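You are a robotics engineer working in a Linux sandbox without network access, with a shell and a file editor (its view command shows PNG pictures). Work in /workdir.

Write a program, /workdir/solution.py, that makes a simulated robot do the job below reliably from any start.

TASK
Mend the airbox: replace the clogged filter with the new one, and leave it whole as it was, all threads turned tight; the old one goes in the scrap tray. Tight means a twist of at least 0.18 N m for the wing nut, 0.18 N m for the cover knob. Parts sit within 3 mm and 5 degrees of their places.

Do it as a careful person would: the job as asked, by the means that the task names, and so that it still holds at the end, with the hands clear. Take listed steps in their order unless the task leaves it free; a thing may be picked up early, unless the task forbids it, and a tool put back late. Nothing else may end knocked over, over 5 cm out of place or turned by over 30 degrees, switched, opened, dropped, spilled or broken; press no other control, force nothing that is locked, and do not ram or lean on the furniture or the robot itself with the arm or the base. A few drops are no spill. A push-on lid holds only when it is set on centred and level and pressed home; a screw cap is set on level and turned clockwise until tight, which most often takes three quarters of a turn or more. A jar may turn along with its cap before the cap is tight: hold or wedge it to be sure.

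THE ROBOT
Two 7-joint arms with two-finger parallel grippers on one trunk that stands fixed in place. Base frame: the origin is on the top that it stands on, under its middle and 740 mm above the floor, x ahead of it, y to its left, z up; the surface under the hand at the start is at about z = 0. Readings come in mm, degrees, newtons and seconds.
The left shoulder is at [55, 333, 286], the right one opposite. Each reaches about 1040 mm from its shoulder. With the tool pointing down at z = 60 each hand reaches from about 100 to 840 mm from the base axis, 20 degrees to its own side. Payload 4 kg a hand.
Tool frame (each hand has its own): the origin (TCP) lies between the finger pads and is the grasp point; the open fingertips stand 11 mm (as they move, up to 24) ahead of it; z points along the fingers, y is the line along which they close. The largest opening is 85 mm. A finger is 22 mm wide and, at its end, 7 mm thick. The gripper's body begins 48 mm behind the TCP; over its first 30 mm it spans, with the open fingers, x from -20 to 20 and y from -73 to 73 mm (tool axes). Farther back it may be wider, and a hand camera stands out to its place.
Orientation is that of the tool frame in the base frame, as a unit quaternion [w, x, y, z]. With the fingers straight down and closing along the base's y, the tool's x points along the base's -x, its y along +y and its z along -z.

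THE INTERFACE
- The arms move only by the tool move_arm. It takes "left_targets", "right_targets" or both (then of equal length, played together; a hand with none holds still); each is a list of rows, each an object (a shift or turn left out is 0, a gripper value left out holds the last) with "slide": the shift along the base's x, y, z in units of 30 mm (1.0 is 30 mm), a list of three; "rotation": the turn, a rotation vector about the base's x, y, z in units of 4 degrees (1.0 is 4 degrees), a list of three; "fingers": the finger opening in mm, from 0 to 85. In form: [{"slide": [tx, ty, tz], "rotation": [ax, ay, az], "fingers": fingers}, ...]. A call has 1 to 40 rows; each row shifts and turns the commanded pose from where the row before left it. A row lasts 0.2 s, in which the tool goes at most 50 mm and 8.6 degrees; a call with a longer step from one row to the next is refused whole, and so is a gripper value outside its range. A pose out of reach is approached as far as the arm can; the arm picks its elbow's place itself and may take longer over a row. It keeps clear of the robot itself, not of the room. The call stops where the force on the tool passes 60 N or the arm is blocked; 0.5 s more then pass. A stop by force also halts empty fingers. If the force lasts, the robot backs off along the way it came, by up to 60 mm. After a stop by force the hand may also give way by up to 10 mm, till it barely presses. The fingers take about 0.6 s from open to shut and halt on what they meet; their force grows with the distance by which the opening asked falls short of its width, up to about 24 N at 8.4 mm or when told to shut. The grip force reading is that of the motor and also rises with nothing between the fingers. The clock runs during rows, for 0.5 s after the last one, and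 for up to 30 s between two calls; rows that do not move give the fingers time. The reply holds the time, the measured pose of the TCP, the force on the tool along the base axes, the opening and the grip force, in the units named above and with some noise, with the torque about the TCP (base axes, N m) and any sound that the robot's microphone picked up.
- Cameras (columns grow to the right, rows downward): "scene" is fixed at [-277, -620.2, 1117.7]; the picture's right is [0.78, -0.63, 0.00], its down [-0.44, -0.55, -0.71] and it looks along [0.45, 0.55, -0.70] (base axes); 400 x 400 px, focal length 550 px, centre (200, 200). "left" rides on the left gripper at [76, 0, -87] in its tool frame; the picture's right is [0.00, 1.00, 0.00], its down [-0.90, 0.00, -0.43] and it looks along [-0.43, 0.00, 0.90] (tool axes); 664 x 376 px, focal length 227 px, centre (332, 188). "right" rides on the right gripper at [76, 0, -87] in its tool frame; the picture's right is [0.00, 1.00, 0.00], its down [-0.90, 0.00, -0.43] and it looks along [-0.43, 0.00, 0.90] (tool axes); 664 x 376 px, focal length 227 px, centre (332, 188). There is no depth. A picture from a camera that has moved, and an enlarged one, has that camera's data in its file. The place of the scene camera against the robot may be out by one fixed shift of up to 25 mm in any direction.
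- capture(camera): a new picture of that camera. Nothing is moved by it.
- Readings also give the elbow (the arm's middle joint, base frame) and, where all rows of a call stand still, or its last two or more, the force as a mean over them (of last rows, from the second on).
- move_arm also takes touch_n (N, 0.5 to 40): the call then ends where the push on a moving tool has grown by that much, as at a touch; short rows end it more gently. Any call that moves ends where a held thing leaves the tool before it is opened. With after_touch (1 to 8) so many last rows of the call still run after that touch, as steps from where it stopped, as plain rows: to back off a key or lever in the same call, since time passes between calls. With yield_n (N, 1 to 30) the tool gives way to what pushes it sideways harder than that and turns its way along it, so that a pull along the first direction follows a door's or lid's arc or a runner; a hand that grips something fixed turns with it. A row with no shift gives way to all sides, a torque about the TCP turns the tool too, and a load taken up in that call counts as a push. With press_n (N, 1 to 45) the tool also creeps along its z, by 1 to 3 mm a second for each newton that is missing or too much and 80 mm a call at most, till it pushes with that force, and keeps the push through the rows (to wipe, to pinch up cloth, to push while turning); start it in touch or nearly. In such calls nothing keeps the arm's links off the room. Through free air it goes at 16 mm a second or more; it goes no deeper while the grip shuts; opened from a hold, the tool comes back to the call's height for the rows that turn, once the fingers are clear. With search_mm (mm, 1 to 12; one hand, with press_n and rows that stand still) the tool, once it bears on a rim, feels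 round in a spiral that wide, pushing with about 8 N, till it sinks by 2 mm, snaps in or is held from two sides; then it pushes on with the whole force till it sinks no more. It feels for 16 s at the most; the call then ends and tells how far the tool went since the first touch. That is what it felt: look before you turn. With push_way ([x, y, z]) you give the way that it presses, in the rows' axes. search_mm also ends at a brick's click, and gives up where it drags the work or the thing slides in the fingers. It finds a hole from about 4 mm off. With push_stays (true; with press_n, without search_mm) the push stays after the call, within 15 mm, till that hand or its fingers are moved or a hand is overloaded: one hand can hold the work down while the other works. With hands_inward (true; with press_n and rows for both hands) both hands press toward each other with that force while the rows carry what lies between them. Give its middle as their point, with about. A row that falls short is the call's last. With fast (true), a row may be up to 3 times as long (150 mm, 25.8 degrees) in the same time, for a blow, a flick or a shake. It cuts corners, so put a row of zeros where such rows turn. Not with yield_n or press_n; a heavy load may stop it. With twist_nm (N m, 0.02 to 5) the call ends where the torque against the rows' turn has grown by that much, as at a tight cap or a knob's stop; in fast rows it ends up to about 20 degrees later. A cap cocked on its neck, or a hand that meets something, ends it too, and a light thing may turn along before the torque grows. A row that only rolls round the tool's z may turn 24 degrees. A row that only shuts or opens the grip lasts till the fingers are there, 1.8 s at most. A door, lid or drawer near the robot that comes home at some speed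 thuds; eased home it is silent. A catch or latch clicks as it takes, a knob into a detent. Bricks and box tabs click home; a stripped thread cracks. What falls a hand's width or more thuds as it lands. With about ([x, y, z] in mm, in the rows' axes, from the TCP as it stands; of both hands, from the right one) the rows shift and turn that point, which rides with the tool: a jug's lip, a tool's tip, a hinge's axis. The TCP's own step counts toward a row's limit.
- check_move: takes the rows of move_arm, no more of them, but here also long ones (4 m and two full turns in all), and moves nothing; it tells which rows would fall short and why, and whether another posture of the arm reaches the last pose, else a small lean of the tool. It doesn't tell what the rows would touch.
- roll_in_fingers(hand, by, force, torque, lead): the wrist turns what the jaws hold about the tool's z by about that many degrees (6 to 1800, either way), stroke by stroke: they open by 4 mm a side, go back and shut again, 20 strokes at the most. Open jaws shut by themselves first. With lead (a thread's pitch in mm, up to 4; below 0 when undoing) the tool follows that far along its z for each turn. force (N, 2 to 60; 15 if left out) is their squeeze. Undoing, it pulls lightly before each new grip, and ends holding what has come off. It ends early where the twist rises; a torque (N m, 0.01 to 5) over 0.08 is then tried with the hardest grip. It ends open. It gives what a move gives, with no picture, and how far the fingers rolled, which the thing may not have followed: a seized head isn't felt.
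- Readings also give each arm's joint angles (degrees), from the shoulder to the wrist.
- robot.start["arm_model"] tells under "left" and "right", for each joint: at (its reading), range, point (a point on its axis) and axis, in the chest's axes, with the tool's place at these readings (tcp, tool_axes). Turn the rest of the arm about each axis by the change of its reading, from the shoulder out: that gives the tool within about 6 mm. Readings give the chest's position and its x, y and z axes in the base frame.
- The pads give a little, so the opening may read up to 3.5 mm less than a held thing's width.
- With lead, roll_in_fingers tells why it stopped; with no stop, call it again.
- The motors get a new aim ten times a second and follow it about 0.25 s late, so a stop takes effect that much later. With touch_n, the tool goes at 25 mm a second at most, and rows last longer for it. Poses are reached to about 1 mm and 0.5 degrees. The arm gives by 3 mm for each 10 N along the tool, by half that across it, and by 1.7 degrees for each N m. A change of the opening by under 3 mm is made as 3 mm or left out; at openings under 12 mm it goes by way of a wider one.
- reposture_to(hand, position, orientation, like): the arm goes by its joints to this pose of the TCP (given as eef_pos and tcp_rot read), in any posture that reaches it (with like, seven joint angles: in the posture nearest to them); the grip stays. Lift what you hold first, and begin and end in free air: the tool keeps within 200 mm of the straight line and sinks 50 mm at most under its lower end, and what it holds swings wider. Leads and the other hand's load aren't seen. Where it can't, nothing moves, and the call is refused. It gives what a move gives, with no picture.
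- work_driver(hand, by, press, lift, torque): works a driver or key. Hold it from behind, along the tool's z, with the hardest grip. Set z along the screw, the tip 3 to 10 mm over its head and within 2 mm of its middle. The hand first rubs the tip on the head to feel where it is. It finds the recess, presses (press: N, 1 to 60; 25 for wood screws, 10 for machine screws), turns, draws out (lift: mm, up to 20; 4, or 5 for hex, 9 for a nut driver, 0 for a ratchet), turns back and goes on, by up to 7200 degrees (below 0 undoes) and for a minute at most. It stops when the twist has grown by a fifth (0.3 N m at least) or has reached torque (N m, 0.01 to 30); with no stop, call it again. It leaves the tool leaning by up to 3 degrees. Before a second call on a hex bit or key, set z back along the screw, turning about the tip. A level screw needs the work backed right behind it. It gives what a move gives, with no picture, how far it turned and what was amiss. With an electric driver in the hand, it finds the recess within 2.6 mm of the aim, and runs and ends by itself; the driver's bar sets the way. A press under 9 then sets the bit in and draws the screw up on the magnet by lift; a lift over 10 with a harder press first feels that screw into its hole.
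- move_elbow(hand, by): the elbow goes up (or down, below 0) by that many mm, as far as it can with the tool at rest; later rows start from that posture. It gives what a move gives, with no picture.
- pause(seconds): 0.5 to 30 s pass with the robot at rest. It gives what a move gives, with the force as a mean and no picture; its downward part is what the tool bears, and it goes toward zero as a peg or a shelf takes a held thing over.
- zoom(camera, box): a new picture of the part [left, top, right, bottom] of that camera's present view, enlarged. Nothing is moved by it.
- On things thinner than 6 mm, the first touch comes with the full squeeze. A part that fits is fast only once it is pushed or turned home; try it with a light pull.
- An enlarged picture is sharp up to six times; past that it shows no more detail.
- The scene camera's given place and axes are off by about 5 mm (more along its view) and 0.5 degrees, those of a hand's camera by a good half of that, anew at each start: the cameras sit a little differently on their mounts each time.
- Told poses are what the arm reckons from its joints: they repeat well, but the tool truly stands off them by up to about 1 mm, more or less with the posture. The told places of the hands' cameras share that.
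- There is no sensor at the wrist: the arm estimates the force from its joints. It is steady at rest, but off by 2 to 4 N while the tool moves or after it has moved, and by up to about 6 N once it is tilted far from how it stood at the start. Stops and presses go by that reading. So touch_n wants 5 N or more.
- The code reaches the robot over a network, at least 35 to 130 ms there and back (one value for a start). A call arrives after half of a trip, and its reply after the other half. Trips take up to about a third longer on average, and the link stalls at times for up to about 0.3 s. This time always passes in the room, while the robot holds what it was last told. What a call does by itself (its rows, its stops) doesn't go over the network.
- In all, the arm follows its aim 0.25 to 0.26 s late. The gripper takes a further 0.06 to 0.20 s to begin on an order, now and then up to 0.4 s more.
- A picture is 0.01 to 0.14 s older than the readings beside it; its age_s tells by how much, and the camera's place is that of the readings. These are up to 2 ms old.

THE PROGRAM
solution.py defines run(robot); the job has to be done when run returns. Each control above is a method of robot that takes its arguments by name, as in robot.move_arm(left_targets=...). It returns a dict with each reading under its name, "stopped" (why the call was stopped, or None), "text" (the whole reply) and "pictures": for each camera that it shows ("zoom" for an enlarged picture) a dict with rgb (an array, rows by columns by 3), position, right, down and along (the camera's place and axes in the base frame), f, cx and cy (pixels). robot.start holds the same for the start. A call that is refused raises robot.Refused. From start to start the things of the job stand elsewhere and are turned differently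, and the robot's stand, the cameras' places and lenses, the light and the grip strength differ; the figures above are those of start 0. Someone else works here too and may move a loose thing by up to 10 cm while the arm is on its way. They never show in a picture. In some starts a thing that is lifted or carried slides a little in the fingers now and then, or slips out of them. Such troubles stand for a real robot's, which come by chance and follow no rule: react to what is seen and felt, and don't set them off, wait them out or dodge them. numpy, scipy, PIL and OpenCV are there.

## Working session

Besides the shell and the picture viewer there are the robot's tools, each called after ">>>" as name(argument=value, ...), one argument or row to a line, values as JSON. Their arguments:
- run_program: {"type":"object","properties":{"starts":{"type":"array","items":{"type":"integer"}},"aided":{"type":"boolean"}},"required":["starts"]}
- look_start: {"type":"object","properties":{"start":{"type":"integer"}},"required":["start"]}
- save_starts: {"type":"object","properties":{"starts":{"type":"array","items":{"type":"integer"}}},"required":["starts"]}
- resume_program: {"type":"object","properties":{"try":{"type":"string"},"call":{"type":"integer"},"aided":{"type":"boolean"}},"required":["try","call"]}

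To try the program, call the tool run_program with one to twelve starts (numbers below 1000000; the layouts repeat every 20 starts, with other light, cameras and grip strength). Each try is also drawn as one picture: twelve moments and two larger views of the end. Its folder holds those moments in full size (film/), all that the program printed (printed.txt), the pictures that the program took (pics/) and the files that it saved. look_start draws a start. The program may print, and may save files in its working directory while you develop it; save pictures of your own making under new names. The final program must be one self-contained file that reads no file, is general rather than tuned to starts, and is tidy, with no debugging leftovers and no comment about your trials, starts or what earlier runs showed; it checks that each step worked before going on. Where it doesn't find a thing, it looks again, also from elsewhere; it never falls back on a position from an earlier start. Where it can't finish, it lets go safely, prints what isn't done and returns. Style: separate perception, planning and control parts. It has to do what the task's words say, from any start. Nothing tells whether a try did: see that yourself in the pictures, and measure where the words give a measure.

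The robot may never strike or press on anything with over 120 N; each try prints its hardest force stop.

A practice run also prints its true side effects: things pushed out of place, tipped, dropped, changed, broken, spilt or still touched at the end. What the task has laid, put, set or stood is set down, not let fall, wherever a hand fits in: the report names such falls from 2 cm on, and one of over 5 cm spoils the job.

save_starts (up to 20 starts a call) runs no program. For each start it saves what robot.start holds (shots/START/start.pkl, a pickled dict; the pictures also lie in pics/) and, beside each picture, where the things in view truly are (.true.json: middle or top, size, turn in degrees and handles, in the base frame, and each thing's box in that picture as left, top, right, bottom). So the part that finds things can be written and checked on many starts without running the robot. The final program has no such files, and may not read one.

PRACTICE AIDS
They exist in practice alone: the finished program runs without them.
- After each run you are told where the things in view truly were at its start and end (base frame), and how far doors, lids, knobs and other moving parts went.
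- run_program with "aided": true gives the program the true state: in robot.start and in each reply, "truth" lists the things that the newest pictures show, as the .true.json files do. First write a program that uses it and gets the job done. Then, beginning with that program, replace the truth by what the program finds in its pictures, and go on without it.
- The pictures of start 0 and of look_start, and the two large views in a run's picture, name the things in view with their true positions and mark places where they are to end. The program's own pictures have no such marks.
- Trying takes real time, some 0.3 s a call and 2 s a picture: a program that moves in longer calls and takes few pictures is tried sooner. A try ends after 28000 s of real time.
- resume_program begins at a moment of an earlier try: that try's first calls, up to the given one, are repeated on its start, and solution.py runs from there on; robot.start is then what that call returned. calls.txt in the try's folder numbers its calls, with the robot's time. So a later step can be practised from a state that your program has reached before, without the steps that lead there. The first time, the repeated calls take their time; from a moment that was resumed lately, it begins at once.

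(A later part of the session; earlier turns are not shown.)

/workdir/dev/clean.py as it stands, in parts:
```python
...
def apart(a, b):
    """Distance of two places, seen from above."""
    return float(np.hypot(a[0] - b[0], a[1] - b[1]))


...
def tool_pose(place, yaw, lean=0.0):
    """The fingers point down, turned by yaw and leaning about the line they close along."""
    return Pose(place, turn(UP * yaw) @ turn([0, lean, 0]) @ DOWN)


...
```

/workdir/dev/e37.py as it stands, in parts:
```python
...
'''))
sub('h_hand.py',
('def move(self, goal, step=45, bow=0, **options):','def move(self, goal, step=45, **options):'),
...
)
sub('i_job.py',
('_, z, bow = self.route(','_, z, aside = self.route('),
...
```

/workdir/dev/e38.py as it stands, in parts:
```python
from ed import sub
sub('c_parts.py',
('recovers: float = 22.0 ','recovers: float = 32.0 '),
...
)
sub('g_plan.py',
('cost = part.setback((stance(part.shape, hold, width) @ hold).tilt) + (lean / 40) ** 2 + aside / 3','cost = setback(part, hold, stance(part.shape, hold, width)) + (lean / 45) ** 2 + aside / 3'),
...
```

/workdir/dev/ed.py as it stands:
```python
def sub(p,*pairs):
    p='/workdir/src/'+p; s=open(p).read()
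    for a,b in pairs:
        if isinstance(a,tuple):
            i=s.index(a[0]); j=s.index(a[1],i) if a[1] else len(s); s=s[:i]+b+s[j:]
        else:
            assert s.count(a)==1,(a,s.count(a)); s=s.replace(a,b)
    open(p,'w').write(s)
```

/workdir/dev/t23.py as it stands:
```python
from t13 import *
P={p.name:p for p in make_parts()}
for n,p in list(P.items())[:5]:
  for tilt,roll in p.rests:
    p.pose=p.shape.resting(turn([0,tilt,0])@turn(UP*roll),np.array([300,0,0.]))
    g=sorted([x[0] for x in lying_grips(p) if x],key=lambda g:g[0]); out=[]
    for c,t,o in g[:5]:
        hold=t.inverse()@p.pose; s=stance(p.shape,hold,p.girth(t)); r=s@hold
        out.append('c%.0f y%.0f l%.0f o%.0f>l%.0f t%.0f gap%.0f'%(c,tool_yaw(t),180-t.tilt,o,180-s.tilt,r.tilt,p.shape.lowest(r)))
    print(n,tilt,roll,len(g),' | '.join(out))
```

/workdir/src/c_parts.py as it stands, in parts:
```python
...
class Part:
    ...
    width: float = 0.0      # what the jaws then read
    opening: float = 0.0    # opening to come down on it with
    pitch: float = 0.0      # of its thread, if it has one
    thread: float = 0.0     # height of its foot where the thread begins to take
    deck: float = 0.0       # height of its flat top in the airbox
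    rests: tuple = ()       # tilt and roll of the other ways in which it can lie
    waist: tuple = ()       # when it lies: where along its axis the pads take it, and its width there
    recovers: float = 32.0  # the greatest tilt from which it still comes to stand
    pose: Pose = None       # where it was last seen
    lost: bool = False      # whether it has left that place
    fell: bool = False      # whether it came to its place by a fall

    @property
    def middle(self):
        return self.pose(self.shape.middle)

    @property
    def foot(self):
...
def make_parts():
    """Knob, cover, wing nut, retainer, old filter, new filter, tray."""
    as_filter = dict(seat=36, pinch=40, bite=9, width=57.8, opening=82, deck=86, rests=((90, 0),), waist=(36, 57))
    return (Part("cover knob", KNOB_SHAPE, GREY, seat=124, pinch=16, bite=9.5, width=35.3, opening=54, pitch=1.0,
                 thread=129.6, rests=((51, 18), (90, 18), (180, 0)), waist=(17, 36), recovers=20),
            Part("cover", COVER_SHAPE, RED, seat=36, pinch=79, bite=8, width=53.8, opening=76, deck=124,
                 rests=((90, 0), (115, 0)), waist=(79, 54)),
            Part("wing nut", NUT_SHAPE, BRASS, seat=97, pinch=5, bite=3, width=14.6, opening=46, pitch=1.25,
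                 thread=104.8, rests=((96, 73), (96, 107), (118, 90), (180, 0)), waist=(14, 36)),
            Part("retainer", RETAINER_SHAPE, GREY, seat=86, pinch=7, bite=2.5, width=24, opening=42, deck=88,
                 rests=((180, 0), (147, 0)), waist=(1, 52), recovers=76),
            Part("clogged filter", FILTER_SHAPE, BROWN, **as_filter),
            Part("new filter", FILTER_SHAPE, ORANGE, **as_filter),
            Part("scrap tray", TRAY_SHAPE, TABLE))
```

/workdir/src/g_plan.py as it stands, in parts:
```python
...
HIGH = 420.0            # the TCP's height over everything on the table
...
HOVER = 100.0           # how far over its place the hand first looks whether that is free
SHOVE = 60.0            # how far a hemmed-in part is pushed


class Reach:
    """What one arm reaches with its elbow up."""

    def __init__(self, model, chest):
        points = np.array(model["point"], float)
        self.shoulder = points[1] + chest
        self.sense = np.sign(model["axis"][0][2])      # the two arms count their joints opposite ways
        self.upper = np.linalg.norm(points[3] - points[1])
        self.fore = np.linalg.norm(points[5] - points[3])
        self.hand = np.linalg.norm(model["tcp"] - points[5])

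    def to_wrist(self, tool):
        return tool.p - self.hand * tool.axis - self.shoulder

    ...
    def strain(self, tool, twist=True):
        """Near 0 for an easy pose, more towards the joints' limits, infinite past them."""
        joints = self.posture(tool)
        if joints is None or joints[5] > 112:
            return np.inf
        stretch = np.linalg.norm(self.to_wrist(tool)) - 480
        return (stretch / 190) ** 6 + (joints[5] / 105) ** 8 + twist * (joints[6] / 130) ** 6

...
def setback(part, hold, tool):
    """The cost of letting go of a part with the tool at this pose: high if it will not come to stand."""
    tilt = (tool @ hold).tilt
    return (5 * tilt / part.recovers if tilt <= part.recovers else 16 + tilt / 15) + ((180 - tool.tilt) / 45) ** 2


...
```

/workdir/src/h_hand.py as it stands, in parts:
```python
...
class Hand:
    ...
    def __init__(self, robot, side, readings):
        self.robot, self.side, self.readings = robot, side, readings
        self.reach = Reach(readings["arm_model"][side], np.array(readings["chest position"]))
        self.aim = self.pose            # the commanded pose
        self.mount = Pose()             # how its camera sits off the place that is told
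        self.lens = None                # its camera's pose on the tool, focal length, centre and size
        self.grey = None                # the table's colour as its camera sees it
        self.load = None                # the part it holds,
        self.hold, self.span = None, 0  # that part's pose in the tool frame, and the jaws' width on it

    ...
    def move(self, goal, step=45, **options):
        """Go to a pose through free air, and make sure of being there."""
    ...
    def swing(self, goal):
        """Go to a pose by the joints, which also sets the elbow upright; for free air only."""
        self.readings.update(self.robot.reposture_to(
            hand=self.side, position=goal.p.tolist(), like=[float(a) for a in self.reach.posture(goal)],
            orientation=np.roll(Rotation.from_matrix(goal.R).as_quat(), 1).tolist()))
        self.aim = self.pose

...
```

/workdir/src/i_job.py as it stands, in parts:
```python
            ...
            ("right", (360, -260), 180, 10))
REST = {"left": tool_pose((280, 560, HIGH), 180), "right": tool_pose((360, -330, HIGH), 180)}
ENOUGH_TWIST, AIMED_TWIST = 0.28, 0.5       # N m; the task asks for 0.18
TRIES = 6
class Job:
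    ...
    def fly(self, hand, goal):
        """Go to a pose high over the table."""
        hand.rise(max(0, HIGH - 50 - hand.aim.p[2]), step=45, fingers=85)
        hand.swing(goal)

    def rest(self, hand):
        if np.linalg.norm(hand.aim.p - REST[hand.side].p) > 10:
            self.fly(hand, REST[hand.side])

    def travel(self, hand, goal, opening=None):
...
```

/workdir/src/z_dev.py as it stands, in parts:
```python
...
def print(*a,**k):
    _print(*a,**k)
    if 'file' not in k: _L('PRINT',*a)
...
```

```bash
cd /workdir; cat src/d_view.py src/e_fit.py src/f_find.py
```

```text
# ======================================================================================
# Perception
# ======================================================================================

class View:
    """One picture of a hand camera, with the hand's state and the picture's gradients."""

    def __init__(self, picture, tool, opening, mount, grey):
        axes = np.column_stack([picture[key] for key in ("right", "down", "along")])
        self.told = Pose(picture["position"], Rotation.from_matrix(axes).as_matrix())
        self.camera = self.told @ mount
        self.tool, self.opening, self.grey = tool, opening, grey
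        self.f = picture["f"]
        self.centre = np.array([picture["cx"], picture["cy"]]) - 0.5
        self.rgb = cv2.GaussianBlur(np.asarray(picture["rgb"], np.float32), (0, 0), 0.9)
        tone = 16 * np.sqrt(self.rgb + 10)
        self.slopes = [cv2.Sobel(tone, cv2.CV_32F, *order, scale=1 / 8) for order in ((1, 0), (0, 1))]
        self.steepness = np.sqrt((self.slopes[0] ** 2 + self.slopes[1] ** 2).mean(2))
        self.grain = max(0.25, np.percentile(self.steepness, 35))

    def project(self, points, camera=None):
        local = (camera or self.camera).inverse()(points)
        return self.f * local[..., :2] / np.maximum(local[..., 2:], 1) + self.centre

    def onto(self, pixels, z):
        """Where the rays through these pixels meet the level z."""
        flat = (np.asarray(pixels, float) - self.centre) / self.f
        rays = np.concatenate([flat, np.ones_like(flat[..., :1])], -1) @ self.camera.R.T
        return self.camera.p + rays * (z - self.camera.p[2]) / np.minimum(rays[..., 2:], -1e-3)

    def scale(self, point):
        """Pixels to the millimetre at a point."""
        return self.f / max(20.0, (point - self.camera.p) @ self.camera.axis)

    def shows(self, pixels, margin=3):
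        size = np.array(self.rgb.shape[1::-1])
        return ((pixels >= margin) & (pixels < size - 1 - margin)).all(-1)

    def sample(self, image, pixels):
        return cv2.remap(image, pixels.astype(np.float32), None, cv2.INTER_LINEAR,
                         borderMode=cv2.BORDER_CONSTANT)

    def table_pixels(self):
        """Pixels spread over the table's top in front of the robot."""
        pixels = self.project(np.mgrid[120:460:10, -400:400:10, 0:1].reshape(3, -1).T)
        return np.round(pixels[self.shows(pixels)]).astype(int)

    def coloured(self, colour):
        """Mask of the pixels of this colour."""
        red, green, blue = np.moveaxis(np.log((self.rgb + 4) / (self.grey + 4)), 2, 0)
        mask = np.exp(green) > colour.light
        for value, (low, high) in ((red - green, colour.redness), (green - blue, colour.yellowness)):
            mask &= (low < value) & (value < high)
        return mask

    def behind_fingers(self, points):
        into_tool = self.tool.inverse()
        start, eye = into_tool(points), into_tool(self.camera.p)
        hidden = np.zeros(len(points), bool)
        for side in (-1, 1):
            box = np.array([[-12, side * (self.opening / 2 - 0.5), -60],
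                            [12, side * (self.opening / 2 + 20), fingertip(self.opening) + 1]])
            cuts = (box[:, None] - start) / (eye - start + 1e-9)
            hidden |= np.maximum(cuts.min(0).max(1), 0) < cuts.max(0).min(1)
        return hidden

    def contour(self, shape, pose, others=()):
        """The model's visible edge points (in its frame), their pixels and their normals."""
        rows = shape.contour(pose.inverse()(self.camera.p))
        points = pose(rows[:, :3])
        pixels = self.project(points)
        along = self.project(points + 0.1 * rows[:, 3:] @ pose.R.T) - pixels
        keep = self.shows(pixels) & ~self.behind_fingers(points)
        keep &= np.linalg.norm(along, axis=1) > 0.025 * self.scale(pose.p)
        for other, place in others:
            into = place.inverse()
            keep &= ~other.hides(into(points), into(self.camera.p))
        return rows[keep, :3], pixels[keep], unit(along[keep, ::-1] * [1, -1])

    def edges_near(self, pixels, normals, reach):
        """For each point the offset of the likeliest edge along its normal, and its merit."""
        offsets = np.arange(-np.ceil(reach) - 1, np.ceil(reach) + 2)
        spots = pixels[:, None] + offsets[:, None] * normals[:, None]
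        gx, gy = (self.sample(slope, spots) for slope in self.slopes)
        nx, ny = normals[:, 0, None, None], normals[:, 1, None, None]
        across = np.sqrt(((gx * nx + gy * ny) ** 2).mean(2))
        along = np.sqrt(((gx * ny - gy * nx) ** 2).mean(2))
        before, here, after = across[:, :-2], across[:, 1:-1], across[:, 2:]
        clear = np.maximum(here - 1.8 * along[:, 1:-1] - 1.5 * self.grain, 0)
        merit = clear / (clear + 2 * self.grain) * (here >= before) * (here > after)
        best = (merit * np.exp(-(offsets[1:-1] / reach) ** 2)).argmax(1)
        pick = np.arange(len(best)), best
        fraction = (after - before)[pick] / (2 * (2 * here - before - after)[pick].clip(1e-6))
        return offsets[1:-1][best] + fraction.clip(-0.5, 0.5), merit[pick]


COARSE_TO_FINE = (2.0, 1.3, 0.8, 0.5, 0.35, 0.35)


def align(arrange, give, reaches=COARSE_TO_FINE):
    """Pull models onto the edges in some pictures; gives the state and the share of edges met.

    arrange(state) lists (view, mount, shape, pose, others); `give` says how far each entry
    of the state is expected to stray from zero.
    """
    give = np.asarray(give, float)
    state, met = np.zeros(len(give)), 0.0
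    for reach in reaches:
        nudged = [arrange(state + 0.01 * step) for step in np.eye(len(give))]
        slopes, gaps, merits = [], [], []
        for k, (view, mount, shape, pose, others) in enumerate(arrange(state)):
            view.camera = view.told @ mount
            points, pixels, normals = view.contour(shape, pose, others)
            if len(points) == 0:
                continue
            scale = view.scale(pose(shape.middle))
            offsets, merit = view.edges_near(pixels, normals, max(1.5, reach * scale))
            moved = [view.project(terms[k][3](points), view.told @ terms[k][1]) for terms in nudged]
            slopes.append(((np.array(moved) - pixels) * normals).sum(2).T / (0.01 * scale))
            gaps.append(offsets / scale)
            merits.append(merit)
        if not gaps:
            return state, 0.0
        slopes, gaps, merits = np.vstack(slopes), np.concatenate(gaps), np.concatenate(merits)
        step = np.zeros(len(give))
        for spread in reach * np.array([1.0, 0.6, 0.4, 0.3]):
            weights = merits / (1 + ((gaps - slopes @ step) / spread) ** 2) / (1.2 * reach) ** 2
            normal = slopes.T @ (slopes * weights[:, None]) + np.diag(give ** -2.0)
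            step = np.linalg.solve(normal, slopes.T @ (weights * gaps) - state / give ** 2)
        state += step
        met = np.mean(merits * np.exp(-((gaps - slopes @ step) / reach) ** 2))
    return state, met


def refine(views, shape, pose, give, others=(), reaches=COARSE_TO_FINE):
    """The pose near this one that fits best; `give` is for x, y, z and the turns about them."""
    mounts = [view.told.inverse() @ view.camera for view in views]

    def arrange(state):
        moved = pose.moved(state[:3], state[3:])
        return [(view, mount, shape, moved, others) for view, mount in zip(views, mounts)]

    state, met = align(arrange, give, reaches)
    return pose.moved(state[:3], state[3:]), met


def edge_maps(view, tolerance):
    """For each of twelve directions, how clear an edge lies within so many pixels."""
    gx, gy = view.slopes
    xx, xy, yy = (gx * gx).mean(2), (gx * gy).mean(2), (gy * gy).mean(2)
    direction = np.degrees(np.arctan2(2 * xy, xx - yy)) / 2
    clear = np.maximum(view.steepness - 2.5 * view.grain, 0)
    clear = clear / (clear + 3 * view.grain)
    maps = [cv2.dilate(clear * np.clip(1.5 - np.abs(wrap(direction - angle, 180)) / 14, 0, 1), disc(tolerance))
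            for angle in range(0, 180, 15)]
    return np.array([cv2.GaussianBlur(m.astype(np.float32), (0, 0), 0.4 + tolerance / 3) for m in maps])


def sweep(view, shape, poses, radius, others=()):
    """Slide each pose level within the radius; gives (score, best place) for each, best first."""
    scale = view.scale(poses[0].p)
    step = max(1.0, 1.5 / scale, radius / 25)
    maps = edge_maps(view, 0.55 * step * scale)
    grid = np.mgrid[-radius:radius + step:step, -radius:radius + step:step, 0:1].reshape(3, -1).T
    grid = grid[np.linalg.norm(grid, axis=1) <= radius]
    found = []
    for pose in poses:
        points, _, normals = view.contour(shape, pose, others)
        if len(points) < 20:
            continue
        some = np.linspace(0, len(points) - 1, 160).astype(int)
        bins = np.round(np.arctan2(normals[some, 1], normals[some, 0]) * 12 / np.pi).astype(int) % 12
        pixels = np.round(view.project(pose(points[some]) + grid[:, None])).astype(int)
        shown = view.shows(pixels)
        pixels *= shown[..., None]
        scores = (maps[bins, pixels[..., 1], pixels[..., 0]] * shown).mean(1)
        found.append((scores.max(), pose.moved(grid[scores.argmax()])))
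    return sorted(found, key=lambda item: -item[0])


LEAST_MERIT, FAIR_MERIT, SURE_MERIT = 0.3, 0.45, 0.52


def spins(part, step):
    """The turns about its axis under which a part has to be looked for."""
    period = part.shape.period
    return np.arange(0, period, step) if period else [part.pose.spin if part.pose else 0.0]


def colour_share(view, colour, points):
    """The share of these points that the picture shows in this colour."""
    pixels = np.round(view.project(points)).astype(int)
    pixels = pixels[view.shows(pixels)]
    return view.coloured(colour)[pixels[:, 1], pixels[:, 0]].mean() if len(pixels) else 1.0


def best_fit(view, part, poses, radius, others=(), tilt=0.01, floor=None):
    """Merit and pose of the best fit near one of these poses.

    With a floor, the part has to rest on that level and to be mostly in sight.
    """
    shape, fits = part.shape, [(0.0, None)]
    give = [9, 9, 4, tilt, tilt, 6 if shape.period or 10 < poses[0].tilt < 170 else 0.01]
    for _, pose in sweep(view, shape, poses, radius, others)[:3]:
        pose, merit = refine([view], shape, pose, give, others)
        merit *= min(1.0, colour_share(view, part.colour, pose(shape.bulk)) / 0.15)
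        if floor is not None:
            whole = shape.contour(pose.inverse()(view.camera.p))
            merit *= min(1.0, 1.6 * len(view.contour(shape, pose, others)[0]) / len(whole))
            merit *= np.interp(shape.lowest(pose) - floor, [-10, -4, 6, 14], [0, 1, 1, 0])
        fits.append((merit, pose))
    return likeliest(fits)


def recognise(view, part, poses, radius, others=(), tilt=0.01):
    """The part's pose, if the picture shows it near one of these poses."""
    merit, pose = best_fit(view, part, poses, radius, others, tilt)
    return pose if merit > LEAST_MERIT else None


def fit_resting(view, part, place, radius, others=()):
    """Merit and pose of the part standing or lying near this place, on its level."""
    shape = part.shape
    poses = [shape.resting(turn(UP * spin), place) for spin in spins(part, 6)]
    fits = [best_fit(view, part, poses, radius, others, floor=place[2])]
    if fits[0][0] > SURE_MERIT and abs(fits[0][1].p[2] - place[2]) < 4:
        return fits[0]
    merit, pose = best_fit(view, part, poses, radius, others, 4, place[2])
    fits.append((merit - 0.04, pose))
    for tilt, roll in part.rests:
        poses = [shape.resting(turn(UP * way) @ turn([0, tilt, 0]) @ turn(UP * roll), place)
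                 for way in (spins(part, 6) if tilt == 180 else range(0, 360, 10))]
        fits.append(best_fit(view, part, poses, radius, others, 4, place[2]))
    return likeliest(fits)


def fit_snagged(view, part, stud, others=()):
    """Merit and pose of the part caught on the stud above its seat, perhaps askew."""
    tilts = [np.zeros(3)] + [tilt * heading(way) for tilt in (8, 16) for way in range(0, 360, 45)]
    poses = [Pose(level(stud, part.seat + rise), turn(tilt) @ turn(UP * spin))
             for rise in range(0, 31, 5) for tilt in tilts for spin in spins(part, 12)]
    return best_fit(view, part, poses, 12, others, tilt=5)


def on_level(view, part, pose, z, others=()):
    """Fit again with the part's height held at z, which makes its place more exact."""
    eye, middle = view.camera.p, pose(part.shape.middle)
    shift = (middle - eye) * (z - pose.p[2]) / (middle[2] - eye[2])
    give = [3, 3, 0.05, 0.01, 0.01, 4 if part.shape.period else 0.01]
    return refine([view], part.shape, pose.moved(shift), give, others, COARSE_TO_FINE[2:])[0]


def on_axis(view, part, pose, stud, others=()):
    """Fit again with the part held on the stud's axis, which makes its height more exact."""
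    eye, middle = view.camera.p, pose(part.shape.middle)
    ray = middle - eye
    z = pose.p[2] + ray[2] * ((stud - middle)[:2] @ ray[:2]) / (ray[:2] @ ray[:2])
    give = [0.03, 0.03, 3, 0.01, 0.01, 4]
    return refine([view], part.shape, upright(level(stud, z), pose.spin), give, others,
                  COARSE_TO_FINE[1:])[0]


def calibrate(views, cover, knob):
    """From several views of the shut airbox: the camera's mount, the cover's and knob's poses."""
    rows, offsets, turns = [], [], []
    for view in views:
        above = [(knob.shape, cover.pose.moved(UP * cover.shape.height))]
        pose = recognise(view, cover, [cover.pose], 18, above)
        if pose is None:
            return None
        rows.append(np.hstack([np.eye(3)[:, :2], -view.told.R]))
        offsets.append(pose.p - UP * cover.seat)
        tops = [upright(pose.p + UP * cover.shape.height, spin) for spin in spins(knob, 4)]
        turns.append(np.exp(2j * np.pi * sweep(view, knob.shape, tops, 2)[0][1].spin / knob.shape.period))
    guess = np.linalg.lstsq(np.vstack(rows), np.concatenate(offsets), rcond=None)[0]
    spin = np.angle(sum(turns)) * knob.shape.period / (2 * np.pi)

    def unpack(state):
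        return (Pose(guess[2:] + state[:3], turn(state[3:6])),
                upright(level(guess[:2] + state[6:8], cover.seat)),
                upright(level(guess[:2] + state[8:10], knob.seat), spin + state[10]))

    def arrange(state):
        mount, below, above = unpack(state)
        terms = []
        for view, stray in zip(views, state[11:].reshape(-1, 3)):
            terms.append((view, mount, cover.shape, below.moved(stray), [(knob.shape, above)]))
            terms.append((view, mount, knob.shape, above.moved(stray), ()))
        return terms

    state, met = align(arrange, [3] * 3 + [0.4] * 3 + [3] * 4 + [5] + [0.15] * 3 * len(views))
    return unpack(state) if met > LEAST_MERIT else None


def bare_table(view, seeds=None):
    """Mask of the table's top where nothing lies on it: the calm stretch that most seed pixels are in."""
    sharp = 2.2 + 1.5 * view.grain
    calm = cv2.erode(((view.steepness < sharp) & view.coloured(TABLE)).astype(np.uint8), disc(2))
    labels = ndimage.label(calm)[0]
    columns, rows = (view.table_pixels() if seeds is None else seeds).T
    votes = np.bincount(labels[rows, columns], minlength=2)
    bare = cv2.dilate((labels == 1 + votes[1:].argmax()).astype(np.uint8), disc(2)) > 0
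    labels = ndimage.label(~bare)[0]
    return ~np.isin(labels, labels[~bare & (view.steepness > 1.7 * sharp)])


def likely_places(view, part, z):
    """Places at height z where a wide picture shows a patch of the part's colour and size."""
    mask = ~bare_table(view) if part.colour is GREY else view.coloured(part.colour)
    mask = ndimage.binary_fill_holes(cv2.morphologyEx(mask.astype(np.uint8), cv2.MORPH_CLOSE, disc(2)))
    depth = cv2.GaussianBlur(cv2.distanceTransform(mask.astype(np.uint8), cv2.DIST_L2, 5), (0, 0), 1.5)
    rows, columns = np.nonzero((depth > 0.8) & (depth == ndimage.maximum_filter(depth, 11)))
    found = []
    for place, size in zip(view.onto(np.column_stack([columns, rows]), z), depth[rows, columns]):
        share = size / view.scale(place) / part.shape.bound
        if 0.15 < share < 1.6 and -90 < place[0] < 750 and abs(place[1]) < 700:
            found.append((abs(np.log(share / 0.7)), place))
    places = []
    for _, place in sorted(found, key=lambda item: item[0]):
        if all(apart(place, other) > 0.5 * part.shape.bound for other in places):
            places.append(place)
    return places


class TableMap:
    """How high things may stand on each cell of the table, carved from wide pictures."""

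    CELL, CORNER, SIZE, CEILING = 5.0, np.array([-100.0, -750.0]), (190, 300), 280

    def __init__(self, views):
        self.places = np.moveaxis(np.indices(self.SIZE), 0, -1) * self.CELL + self.CORNER
        self.heights = np.full(self.SIZE, self.CEILING, np.float32)
        self.strays = np.zeros(self.SIZE, bool)     # cells that something has come to lie on since
        for view in views:
            bare = bare_table(view).astype(np.float32)
            for z in range(0, self.CEILING, 10):
                points = np.dstack([self.places, np.full(self.SIZE, z)])
                free = view.sample(bare, view.project(points)) > 0.5
                self.heights[free] = np.minimum(self.heights[free], z)

    def around(self, place, radius):
        return np.linalg.norm(self.places - place[:2], axis=2) < radius

    def cells(self, points):
        index = np.round((points[..., :2] - self.CORNER) / self.CELL).astype(int)
        return tuple(np.moveaxis(np.clip(index, 0, np.array(self.SIZE) - 1), -1, 0))

    def outline_airbox(self, stud):
        """Put the airbox's true heights in the place of what the pictures leave standing there."""
        x, y = np.moveaxis(self.places - stud[:2], 2, 0)

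        def box(angle, start, end, half):
            c, s, _ = heading(angle)
            return (start < c * x + s * y) & (c * x + s * y < end) & (np.abs(c * y - s * x) < half)

        start, end, half, thickness = AIRBOX[0]
        angles = np.arange(0, 360, 3)
        filled = np.array([(self.heights[box(angle, start, end, half)] > 0).mean() for angle in angles])
        angle = bearing(sum(heading(a) for a in angles[filled > filled.max() - 0.02]))
        self.cap(box(angle, start - 30, end + 30, half + 30), thickness)
        for *extent, height in AIRBOX:
            self.heights[box(angle, *extent)] = height
        self.heights[self.around(stud, DISH_RADIUS)] = DISH_TOP

    def fill_hollows(self):
        """Close the gaps in tall things, where a plain side of theirs may have passed for the table."""
        tall = cv2.morphologyEx(self.heights * (self.heights > 150), cv2.MORPH_CLOSE, disc(60 / self.CELL))
        self.heights = np.maximum(self.heights, tall)

    def in_sight(self, eye, points, heights):
        """Which points the eye sees past things of these heights."""
        shown = np.ones(len(points), bool)
        for rise in range(6, 280, 6):
            ray = points + (eye - points) * np.minimum(rise / (eye[2] - points[:, 2:]), 1)
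            shown &= heights[self.cells(ray)] < ray[:, 2]
        return shown

    def cap(self, cells, height):
        """Take note that nothing but known parts stands higher than this on these cells."""
        self.heights[cells] = np.minimum(self.heights[cells], height)
        self.strays[cells] = False

    def notice(self, view, cells, known, load=()):
        """Mark those of the cells that a wide picture shows to be covered, past the known heights."""
        points = np.dstack([self.places, np.zeros(self.SIZE)])[cells]
        pixels = view.project(points)
        shown = view.shows(pixels) & (pixels[:, 1] < view.project(view.tool([16, 0, 26]))[1])
        shown &= (known[cells] == 0) & self.in_sight(view.camera.p, points, known)
        if len(load):
            hull = cv2.convexHull(view.project(load).astype(np.float32))
            shown &= np.array([cv2.pointPolygonTest(hull, tuple(pixel), True) < -12 for pixel in pixels])
        seeds = np.round(pixels[shown]).astype(int)
        self.strays[self.cells(points[shown])] = ~bare_table(view, seeds)[seeds[:, 1], seeds[:, 0]]
        labels = ndimage.label(self.strays)[0]
        self.strays &= np.bincount(labels.ravel())[labels] > 5


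def find_tray(views, table, tray):
    """The pose of that island of the map which has the tray's size and its pale floor."""
    solid = cv2.morphologyEx((table.heights > 0).astype(np.uint8), cv2.MORPH_OPEN, disc(6))
    labels, count = ndimage.label(solid)
    best, least = None, 35.0
    for label in range(1, count + 1):
        middle, sides, angle = cv2.minAreaRect(table.places[labels == label].astype(np.float32))
        pose = upright(level(middle, 0), angle + 90 * (sides[1] > sides[0]))
        misfit = np.abs(np.sort(sides)[::-1] - 2 * tray.shape.points[:, :2].max(0) - 15).max()
        pale = np.median([colour_share(view, PALE, pose(tray.shape.bulk)) for view in views])
        misfit += 80 * max(0.0, 0.45 - pale)
        if misfit < least:
            best, least = pose, misfit
    return best
```

```bash
cd /workdir/dev; cat > e39.py <<'E'
from ed import sub
sub('g_plan.py',
('''SHOVE = 60.0            # how far a hemmed-in part is pushed
''','''SHOVE = 60.0            # how far a hemmed-in part is pushed
REST = {"left": tool_pose((280, 560, HIGH), 180), "right": tool_pose((360, -330, HIGH), 180)}
'''),
('''    """What one arm reaches with its elbow up."""

    def __init__(self, model, chest):
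        points = np.array(model["point"], float)
''','''    """What one arm reaches with its elbow up, while the other rests."""

    def __init__(self, side, model, chest):
        points = np.array(model["point"], float)
        self.taken = next(rest.p for other, rest in REST.items() if other != side)
'''),
('''        if joints is None or joints[5] > 112:
            return np.inf
''','''        nearest = min(apart(self.taken, tool.p - back * tool.axis) for back in (0, self.hand / 2, self.hand))
        if joints is None or joints[5] > 112 or nearest < 200:
            return np.inf
'''),
('''    return (5 * tilt / part.recovers if tilt <= part.recovers else 16 + tilt / 15) + ((180 - tool.tilt) / 45) ** 2
''','''    cost = 5 * tilt / part.recovers if tilt <= part.recovers else 16 + tilt / 15 + 12 * (tilt > part.overturns)
    return cost + ((180 - tool.tilt) / 45) ** 2
'''))
sub('h_hand.py',('Reach(readings["arm_model"][side], np','Reach(side, readings["arm_model"][side], np'))
sub('c_parts.py',
('''    pose: Pose = None       # where it was last seen
''','''    overturns: float = 125.0    # the least tilt from which it comes to lie on its head
    pose: Pose = None       # where it was last seen
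'''),
('waist=(17, 36), recovers=20)','waist=(17, 36), recovers=20, overturns=102)'),
('waist=(1, 52), recovers=76)','waist=(1, 52), recovers=76, overturns=90)'))
sub('i_job.py',
('''REST = {"left": tool_pose((280, 560, HIGH), 180), "right": tool_pose((360, -330, HIGH), 180)}
''',''),
('''        hand.swing(goal)

    def rest''','''        try:
            hand.swing(goal)
        except hand.robot.Refused:
            hand.move(goal)

    def rest'''))
E
python3 e39.py && ./build.sh dev zz_drops.txt && python3 t23.py
```

```text
1928 /workdir/dev/clean.py
cover knob 51 18 24 c1 y0 l24 o53>l27 t0 gap-0 | c1 y-180 l24 o53>l27 t0 gap-0 | c1 y0 l35 o53>l16 t0 gap-0 | c1 y-180 l35 o53>l16 t0 gap-0 | c1 y0 l12 o53>l39 t0 gap-0
cover knob 90 18 25 c2 y-180 l43 o53>l47 t0 gap-0 | c2 y0 l52 o53>l38 t0 gap-0 | c2 y-180 l35 o53>l55 t0 gap-0 | c2 y0 l60 o53>l30 t0 gap-0 | c2 y-180 l24 o53>l66 t0 gap-0
cover knob 180 0 18 c24 y0 l24 o53>l69 t87 gap-0 | c25 y0 l12 o53>l69 t99 gap0 | c26 y0 l43 o53>l67 t70 gap-0 | c26 y-180 l60 o53>l43 t77 gap0 | c26 y-180 l52 o53>l43 t85 gap-0
cover 90 0 27 c2 y0 l43 o76>l47 t0 gap-0 | c2 y-180 l43 o76>l47 t0 gap-0 | c2 y0 l52 o76>l38 t0 gap-0 | c2 y-180 l52 o76>l38 t0 gap-0 | c2 y-180 l35 o76>l55 t0 gap-0
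cover 115 0 25 c3 y-180 l43 o76>l72 t0 gap-0 | c4 y0 l60 o76>l48 t7 gap-0 | c4 y-180 l35 o76>l72 t8 gap0 | c5 y0 l52 o76>l48 t15 gap-0 | c6 y-180 l52 o76>l63 t0 gap-0
wing nut 96 73 7 c7 y-180 l0 o53>l67 t29 gap0 | c7 y-180 l12 o53>l67 t17 gap2 | c9 y-180 l0 o53>l67 t29 gap0 | c20 y0 l0 o53>l43 t53 gap0 | c22 y0 l12 o53>l43 t41 gap0
wing nut 96 107 7 c7 y-180 l0 o53>l67 t29 gap0 | c7 y-180 l12 o53>l67 t17 gap2 | c9 y-180 l0 o53>l67 t29 gap0 | c20 y0 l0 o53>l43 t53 gap0 | c22 y0 l12 o53>l43 t41 gap0
wing nut 118 90 16 c7 y-180 l43 o53>l67 t8 gap2 | c8 y-180 l35 o53>l67 t16 gap2 | c8 y0 l52 o53>l43 t23 gap-0 | c9 y-180 l24 o53>l67 t27 gap1 | c21 y-180 l12 o53>l69 t37 gap0
wing nut 180 0 16 c25 y-90 l12 o53>l67 t101 gap5 | c26 y-90 l0 o53>l67 t113 gap7 | c26 y-90 l43 o53>l67 t70 gap5 | c26 y90 l60 o53>l43 t77 gap3 | c26 y90 l52 o53>l43 t85 gap5
retainer 180 0 23 c8 y0 l43 o74>l69 t68 gap-0 | c8 y0 l35 o74>l69 t76 gap-0 | c10 y-180 l60 o74>l45 t75 gap0 | c10 y0 l43 o74>l67 t70 gap-0 | c10 y0 l35 o74>l69 t76 gap-0
retainer 147 0 24 c6 y-180 l43 o74>l67 t37 gap-0 | c6 y0 l60 o74>l43 t44 gap-0 | c6 y0 l52 o74>l45 t50 gap-0 | c6 y-180 l35 o74>l67 t45 gap-0 | c6 y0 l43 o74>l45 t59 gap-0
clogged filter 90 0 26 c2 y0 l43 o80>l47 t0 gap-0 | c2 y-180 l43 o80>l47 t0 gap-0 | c2 y0 l52 o80>l38 t0 gap-0 | c2 y-180 l35 o80>l55 t0 gap-0 | c2 y0 l60 o80>l30 t0 gap0
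```

```bash
cd /workdir; python3 - <<'E'
import json,glob
for s in range(20):
    fs=glob.glob(f'shots/{s}/pics/*scene.true.json') or glob.glob(f'shots/{s}/**/*scene*.true.json',recursive=True)
    if not fs: print(s,'none'); continue
    d=json.load(open(fs[0]))
    d=d if isinstance(d,list) else d.get('things',d)
    o={t['name']:t for t in d}
    print(s,[(n,[round(v) for v in (o[n].get('centre') or o[n].get('top'))[:2]]) for n in o if n in('new filter','airbox cover','scrap tray')])
E
```

```text
0 [('new filter', [425, 236]), ('airbox cover', [250, 150]), ('scrap tray', [370, -230])]
1 [('new filter', [165, 319]), ('airbox cover', [150, 50]), ('scrap tray', [270, -330])]
2 [('new filter', [306, -39]), ('airbox cover', [200, -50]), ('scrap tray', [320, -430])]
3 [('new filter', [320, 273]), ('airbox cover', [200, 100]), ('scrap tray', [320, -280])]
4 [('new filter', [331, 351]), ('airbox cover', [200, 150]), ('scrap tray', [320, -230])]
5 [('new filter', [243, 462]), ('airbox cover', [250, 150]), ('scrap tray', [370, -230])]
6 [('new filter', [362, 444]), ('airbox cover', [283, 212]), ('scrap tray', [99, -141])]
7 [('new filter', [258, 256]), ('airbox cover', [200, -50]), ('scrap tray', [320, -430])]
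8 [('new filter', [221, 322]), ('airbox cover', [200, -50]), ('scrap tray', [320, -430])]
9 [('new filter', [224, 262]), ('airbox cover', [200, 0]), ('scrap tray', [320, -380])]
10 [('new filter', [216, 438]), ('airbox cover', [150, 50]), ('scrap tray', [270, -330])]
11 [('new filter', [234, 430]), ('airbox cover', [250, 150]), ('scrap tray', [370, -230])]
12 [('new filter', [366, 311]), ('airbox cover', [250, 150]), ('scrap tray', [370, -230])]
13 [('new filter', [357, 177]), ('airbox cover', [250, 150]), ('scrap tray', [370, -230])]
14 [('new filter', [348, 331]), ('airbox cover', [200, 0]), ('scrap tray', [320, -380])]
15 [('new filter', [449, 490]), ('airbox cover', [200, 50]), ('scrap tray', [320, -330])]
16 [('new filter', [217, 344]), ('airbox cover', [150, 0]), ('scrap tray', [270, -380])]
17 [('new filter', [491, 378]), ('airbox cover', [283, 212]), ('scrap tray', [99, -141])]
18 [('new filter', [203, 335]), ('airbox cover', [150, 50]), ('scrap tray', [270, -330])]
19 [('new filter', [328, 445]), ('airbox cover', [200, 100]), ('scrap tray', [320, -280])]
```

>>> run_program(
  starts=[114,57,46,49],
  aided=true,
)

```text
start 114: the program ran to its end; ended at 1380 s after 832 calls; force stops 0; side effects: none; picture: runs/028_start114/film.png
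truly, at the start (base frame, mm): new filter middle [348.0, 331.0, 25.0], turned -61.0 degrees; airbox cover middle [200.0, 0.0, 80.0], turned -90.0 degrees; cover knob middle [200.0, 0.0, 136.0], turned -90.0 degrees; scrap tray top [320.0, -380.0, 4.0], turned -90.0 degrees; leaflet middle [553.0, 184.0, 133.0], turned -101.0 degrees; ball bearing middle [240.0, -240.0, 7.0], turned -85.0 degrees; scrap tray middle [320.0, -380.0, 15.0], turned -90.0 degrees
truly, at the end (base frame, mm): new filter middle [340.0, -170.0, 25.0], turned 149.0 degrees; filter retainer middle [320.0, 89.0, 6.0], turned 127.0 degrees; airbox cover middle [395.0, -84.0, 44.0], turned -65.0 degrees; wing nut middle [341.0, 190.0, 10.0], turned -41.0 degrees; cover knob middle [438.0, -191.0, 12.0], turned -152.0 degrees; clogged filter middle [200.0, 0.0, 61.0], turned -90.0 degrees; scrap tray top [320.0, -380.0, 4.0], turned -90.0 degrees; scrap tray middle [320.0, -380.0, 15.0], turned -90.0 degrees; ball bearing middle [240.0, -240.0, 7.0], turned -85.0 degrees; oil bottle middle [620.0, -480.0, 102.0], turned -80.0 degrees
0 retainer OK [6] 40s
looking for the wing nut: the right arm did not get where it was sent
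looking for the wing nut: the right arm did not get where it was sent
1 wing nut OK [96] 102s
2 cover knob OK [180] 185s
3 retainer OK [0] 29s
setup it slipped out of the fingers
4 wing nut OK [0] 22s
5 new filter OK [1] 30s
6 cover knob OK [0] 59s
7 retainer OK [0] 37s

start 57: the program ran to its end; ended at 1140 s after 718 calls; force stops 0; side effects: none; picture: runs/028_start57/film.png
truly, at the start (base frame, mm): new filter middle [491.0, 378.0, 25.0], turned -119.0 degrees; airbox cover middle [283.0, 212.0, 80.0], turned -135.0 degrees; cover knob middle [283.0, 212.0, 136.0], turned -135.0 degrees; scrap tray top [99.0, -141.0, 4.0], turned -135.0 degrees; leaflet middle [496.0, 39.0, 133.0], turned -151.0 degrees; ball bearing middle [141.0, 14.0, 7.0], turned -130.0 degrees; scrap tray middle [99.0, -141.0, 15.0], turned -135.0 degrees
truly, at the end (base frame, mm): new filter middle [491.0, 378.0, 25.0], turned -119.0 degrees; filter retainer middle [418.0, 170.0, 6.0], turned 124.0 degrees; airbox cover middle [219.0, -49.0, 44.0], turned -135.0 degrees; wing nut middle [190.0, 71.0, 7.0], turned 84.0 degrees; cover knob middle [179.0, 110.0, 12.0], turned 167.0 degrees; clogged filter middle [283.0, 212.0, 61.0], turned -135.0 degrees; scrap tray top [99.0, -141.0, 4.0], turned -135.0 degrees; oil bottle middle [240.0, -424.0, 102.0], turned -125.0 degrees
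take off the wing nut: it slipped out of the fingers
0 retainer OK [0] 72s
looking for the wing nut: the right arm did not get where it was sent
looking for the wing nut: the hand met something on its way down
  wing nut: it is nowhere to be seen
looking for the wing nut: the right arm did not get where it was sent
looking for the wing nut: the right arm did not get where it was sent
  wing nut: it is nowhere to be seen
  wing nut: it could not be got hold of from above
  wing nut: it is not to be seen in the fingers
clearing the right hand: something lies where it was to stand
  wing nut: the fingers did not close on it squarely
  wing nut: it slipped out of the fingers
1 wing nut FAILED [97, 97, 118, 97] 534s

start 46: the program crashed; ended at 563 s after 349 calls; force stops 0; side effects: none; picture: runs/028_start46/film.png
truly, at the start (base frame, mm): new filter middle [362.0, 444.0, 25.0], turned 11.0 degrees; airbox cover middle [283.0, 212.0, 80.0], turned -135.0 degrees; cover knob middle [283.0, 212.0, 136.0], turned -135.0 degrees; scrap tray top [99.0, -141.0, 4.0], turned -135.0 degrees; leaflet middle [592.0, 156.0, 133.0], turned -147.0 degrees; ball bearing middle [141.0, 14.0, 7.0], turned -130.0 degrees; scrap tray middle [99.0, -141.0, 15.0], turned -135.0 degrees
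truly, at the end (base frame, mm): new filter middle [362.0, 444.0, 25.0], turned 11.0 degrees; filter retainer middle [283.0, 213.0, 92.0], turned -138.0 degrees; airbox cover middle [180.0, 109.0, 44.0], turned -135.0 degrees; wing nut middle [289.0, 143.0, 15.0], turned 7.0 degrees; cover knob middle [260.0, 49.0, 12.0], turned 47.0 degrees; clogged filter middle [283.0, 213.0, 61.0], turned -137.0 degrees; scrap tray top [99.0, -141.0, 4.0], turned -135.0 degrees; oil bottle middle [240.0, -424.0, 102.0], turned -125.0 degrees
take off the wing nut: it slipped out of the fingers
take off the wing nut: the fingers met something on their way down
take off the wing nut: the fingers met something on their way down
take off the wing nut: the fingers met something on their way down
take off the wing nut: the fingers met something on their way down
take off the wing nut: the fingers met something on their way down
Traceback (most recent call last):
  File "solution.py", line 1999, in run
    assert job.persist(*s)
           ~~~~~~~~~~~^^^^
AssertionError

start 49: the program ran to its end; ended at 1137 s after 756 calls; force stops 0; side effects: none; picture: runs/028_start49/film.png
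truly, at the start (base frame, mm): new filter middle [224.0, 262.0, 25.0], turned -89.0 degrees; airbox cover middle [200.0, 0.0, 80.0], turned -90.0 degrees; cover knob middle [200.0, 0.0, 136.0], turned -90.0 degrees; scrap tray top [320.0, -380.0, 4.0], turned -90.0 degrees; leaflet middle [491.0, 137.0, 133.0], turned -95.0 degrees; ball bearing middle [240.0, -240.0, 7.0], turned -85.0 degrees
truly, at the end (base frame, mm): new filter middle [199.0, 250.0, 25.0], turned -97.0 degrees; filter retainer middle [319.0, 250.0, 6.0], turned -104.0 degrees; airbox cover middle [420.0, -190.0, 44.0], turned -120.0 degrees; wing nut middle [299.0, 110.0, 10.0], turned 154.0 degrees; cover knob middle [278.0, -131.0, 12.0], turned -148.0 degrees; clogged filter middle [200.0, 0.0, 61.0], turned -90.0 degrees; scrap tray top [320.0, -380.0, 4.0], turned -90.0 degrees; scrap tray middle [320.0, -380.0, 15.0], turned -90.0 degrees; ball bearing middle [240.0, -240.0, 7.0], turned -85.0 degrees; oil bottle middle [620.0, -480.0, 102.0], turned -80.0 degrees
0 retainer OK [0] 74s
1 wing nut OK [91] 109s
2 cover knob OK [53] 66s
3 retainer OK [0] 51s
4 wing nut OK [0] 62s
5 new filter OK [0] 25s
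6 cover knob OK [0] 22s
7 retainer OK [0] 58s
```

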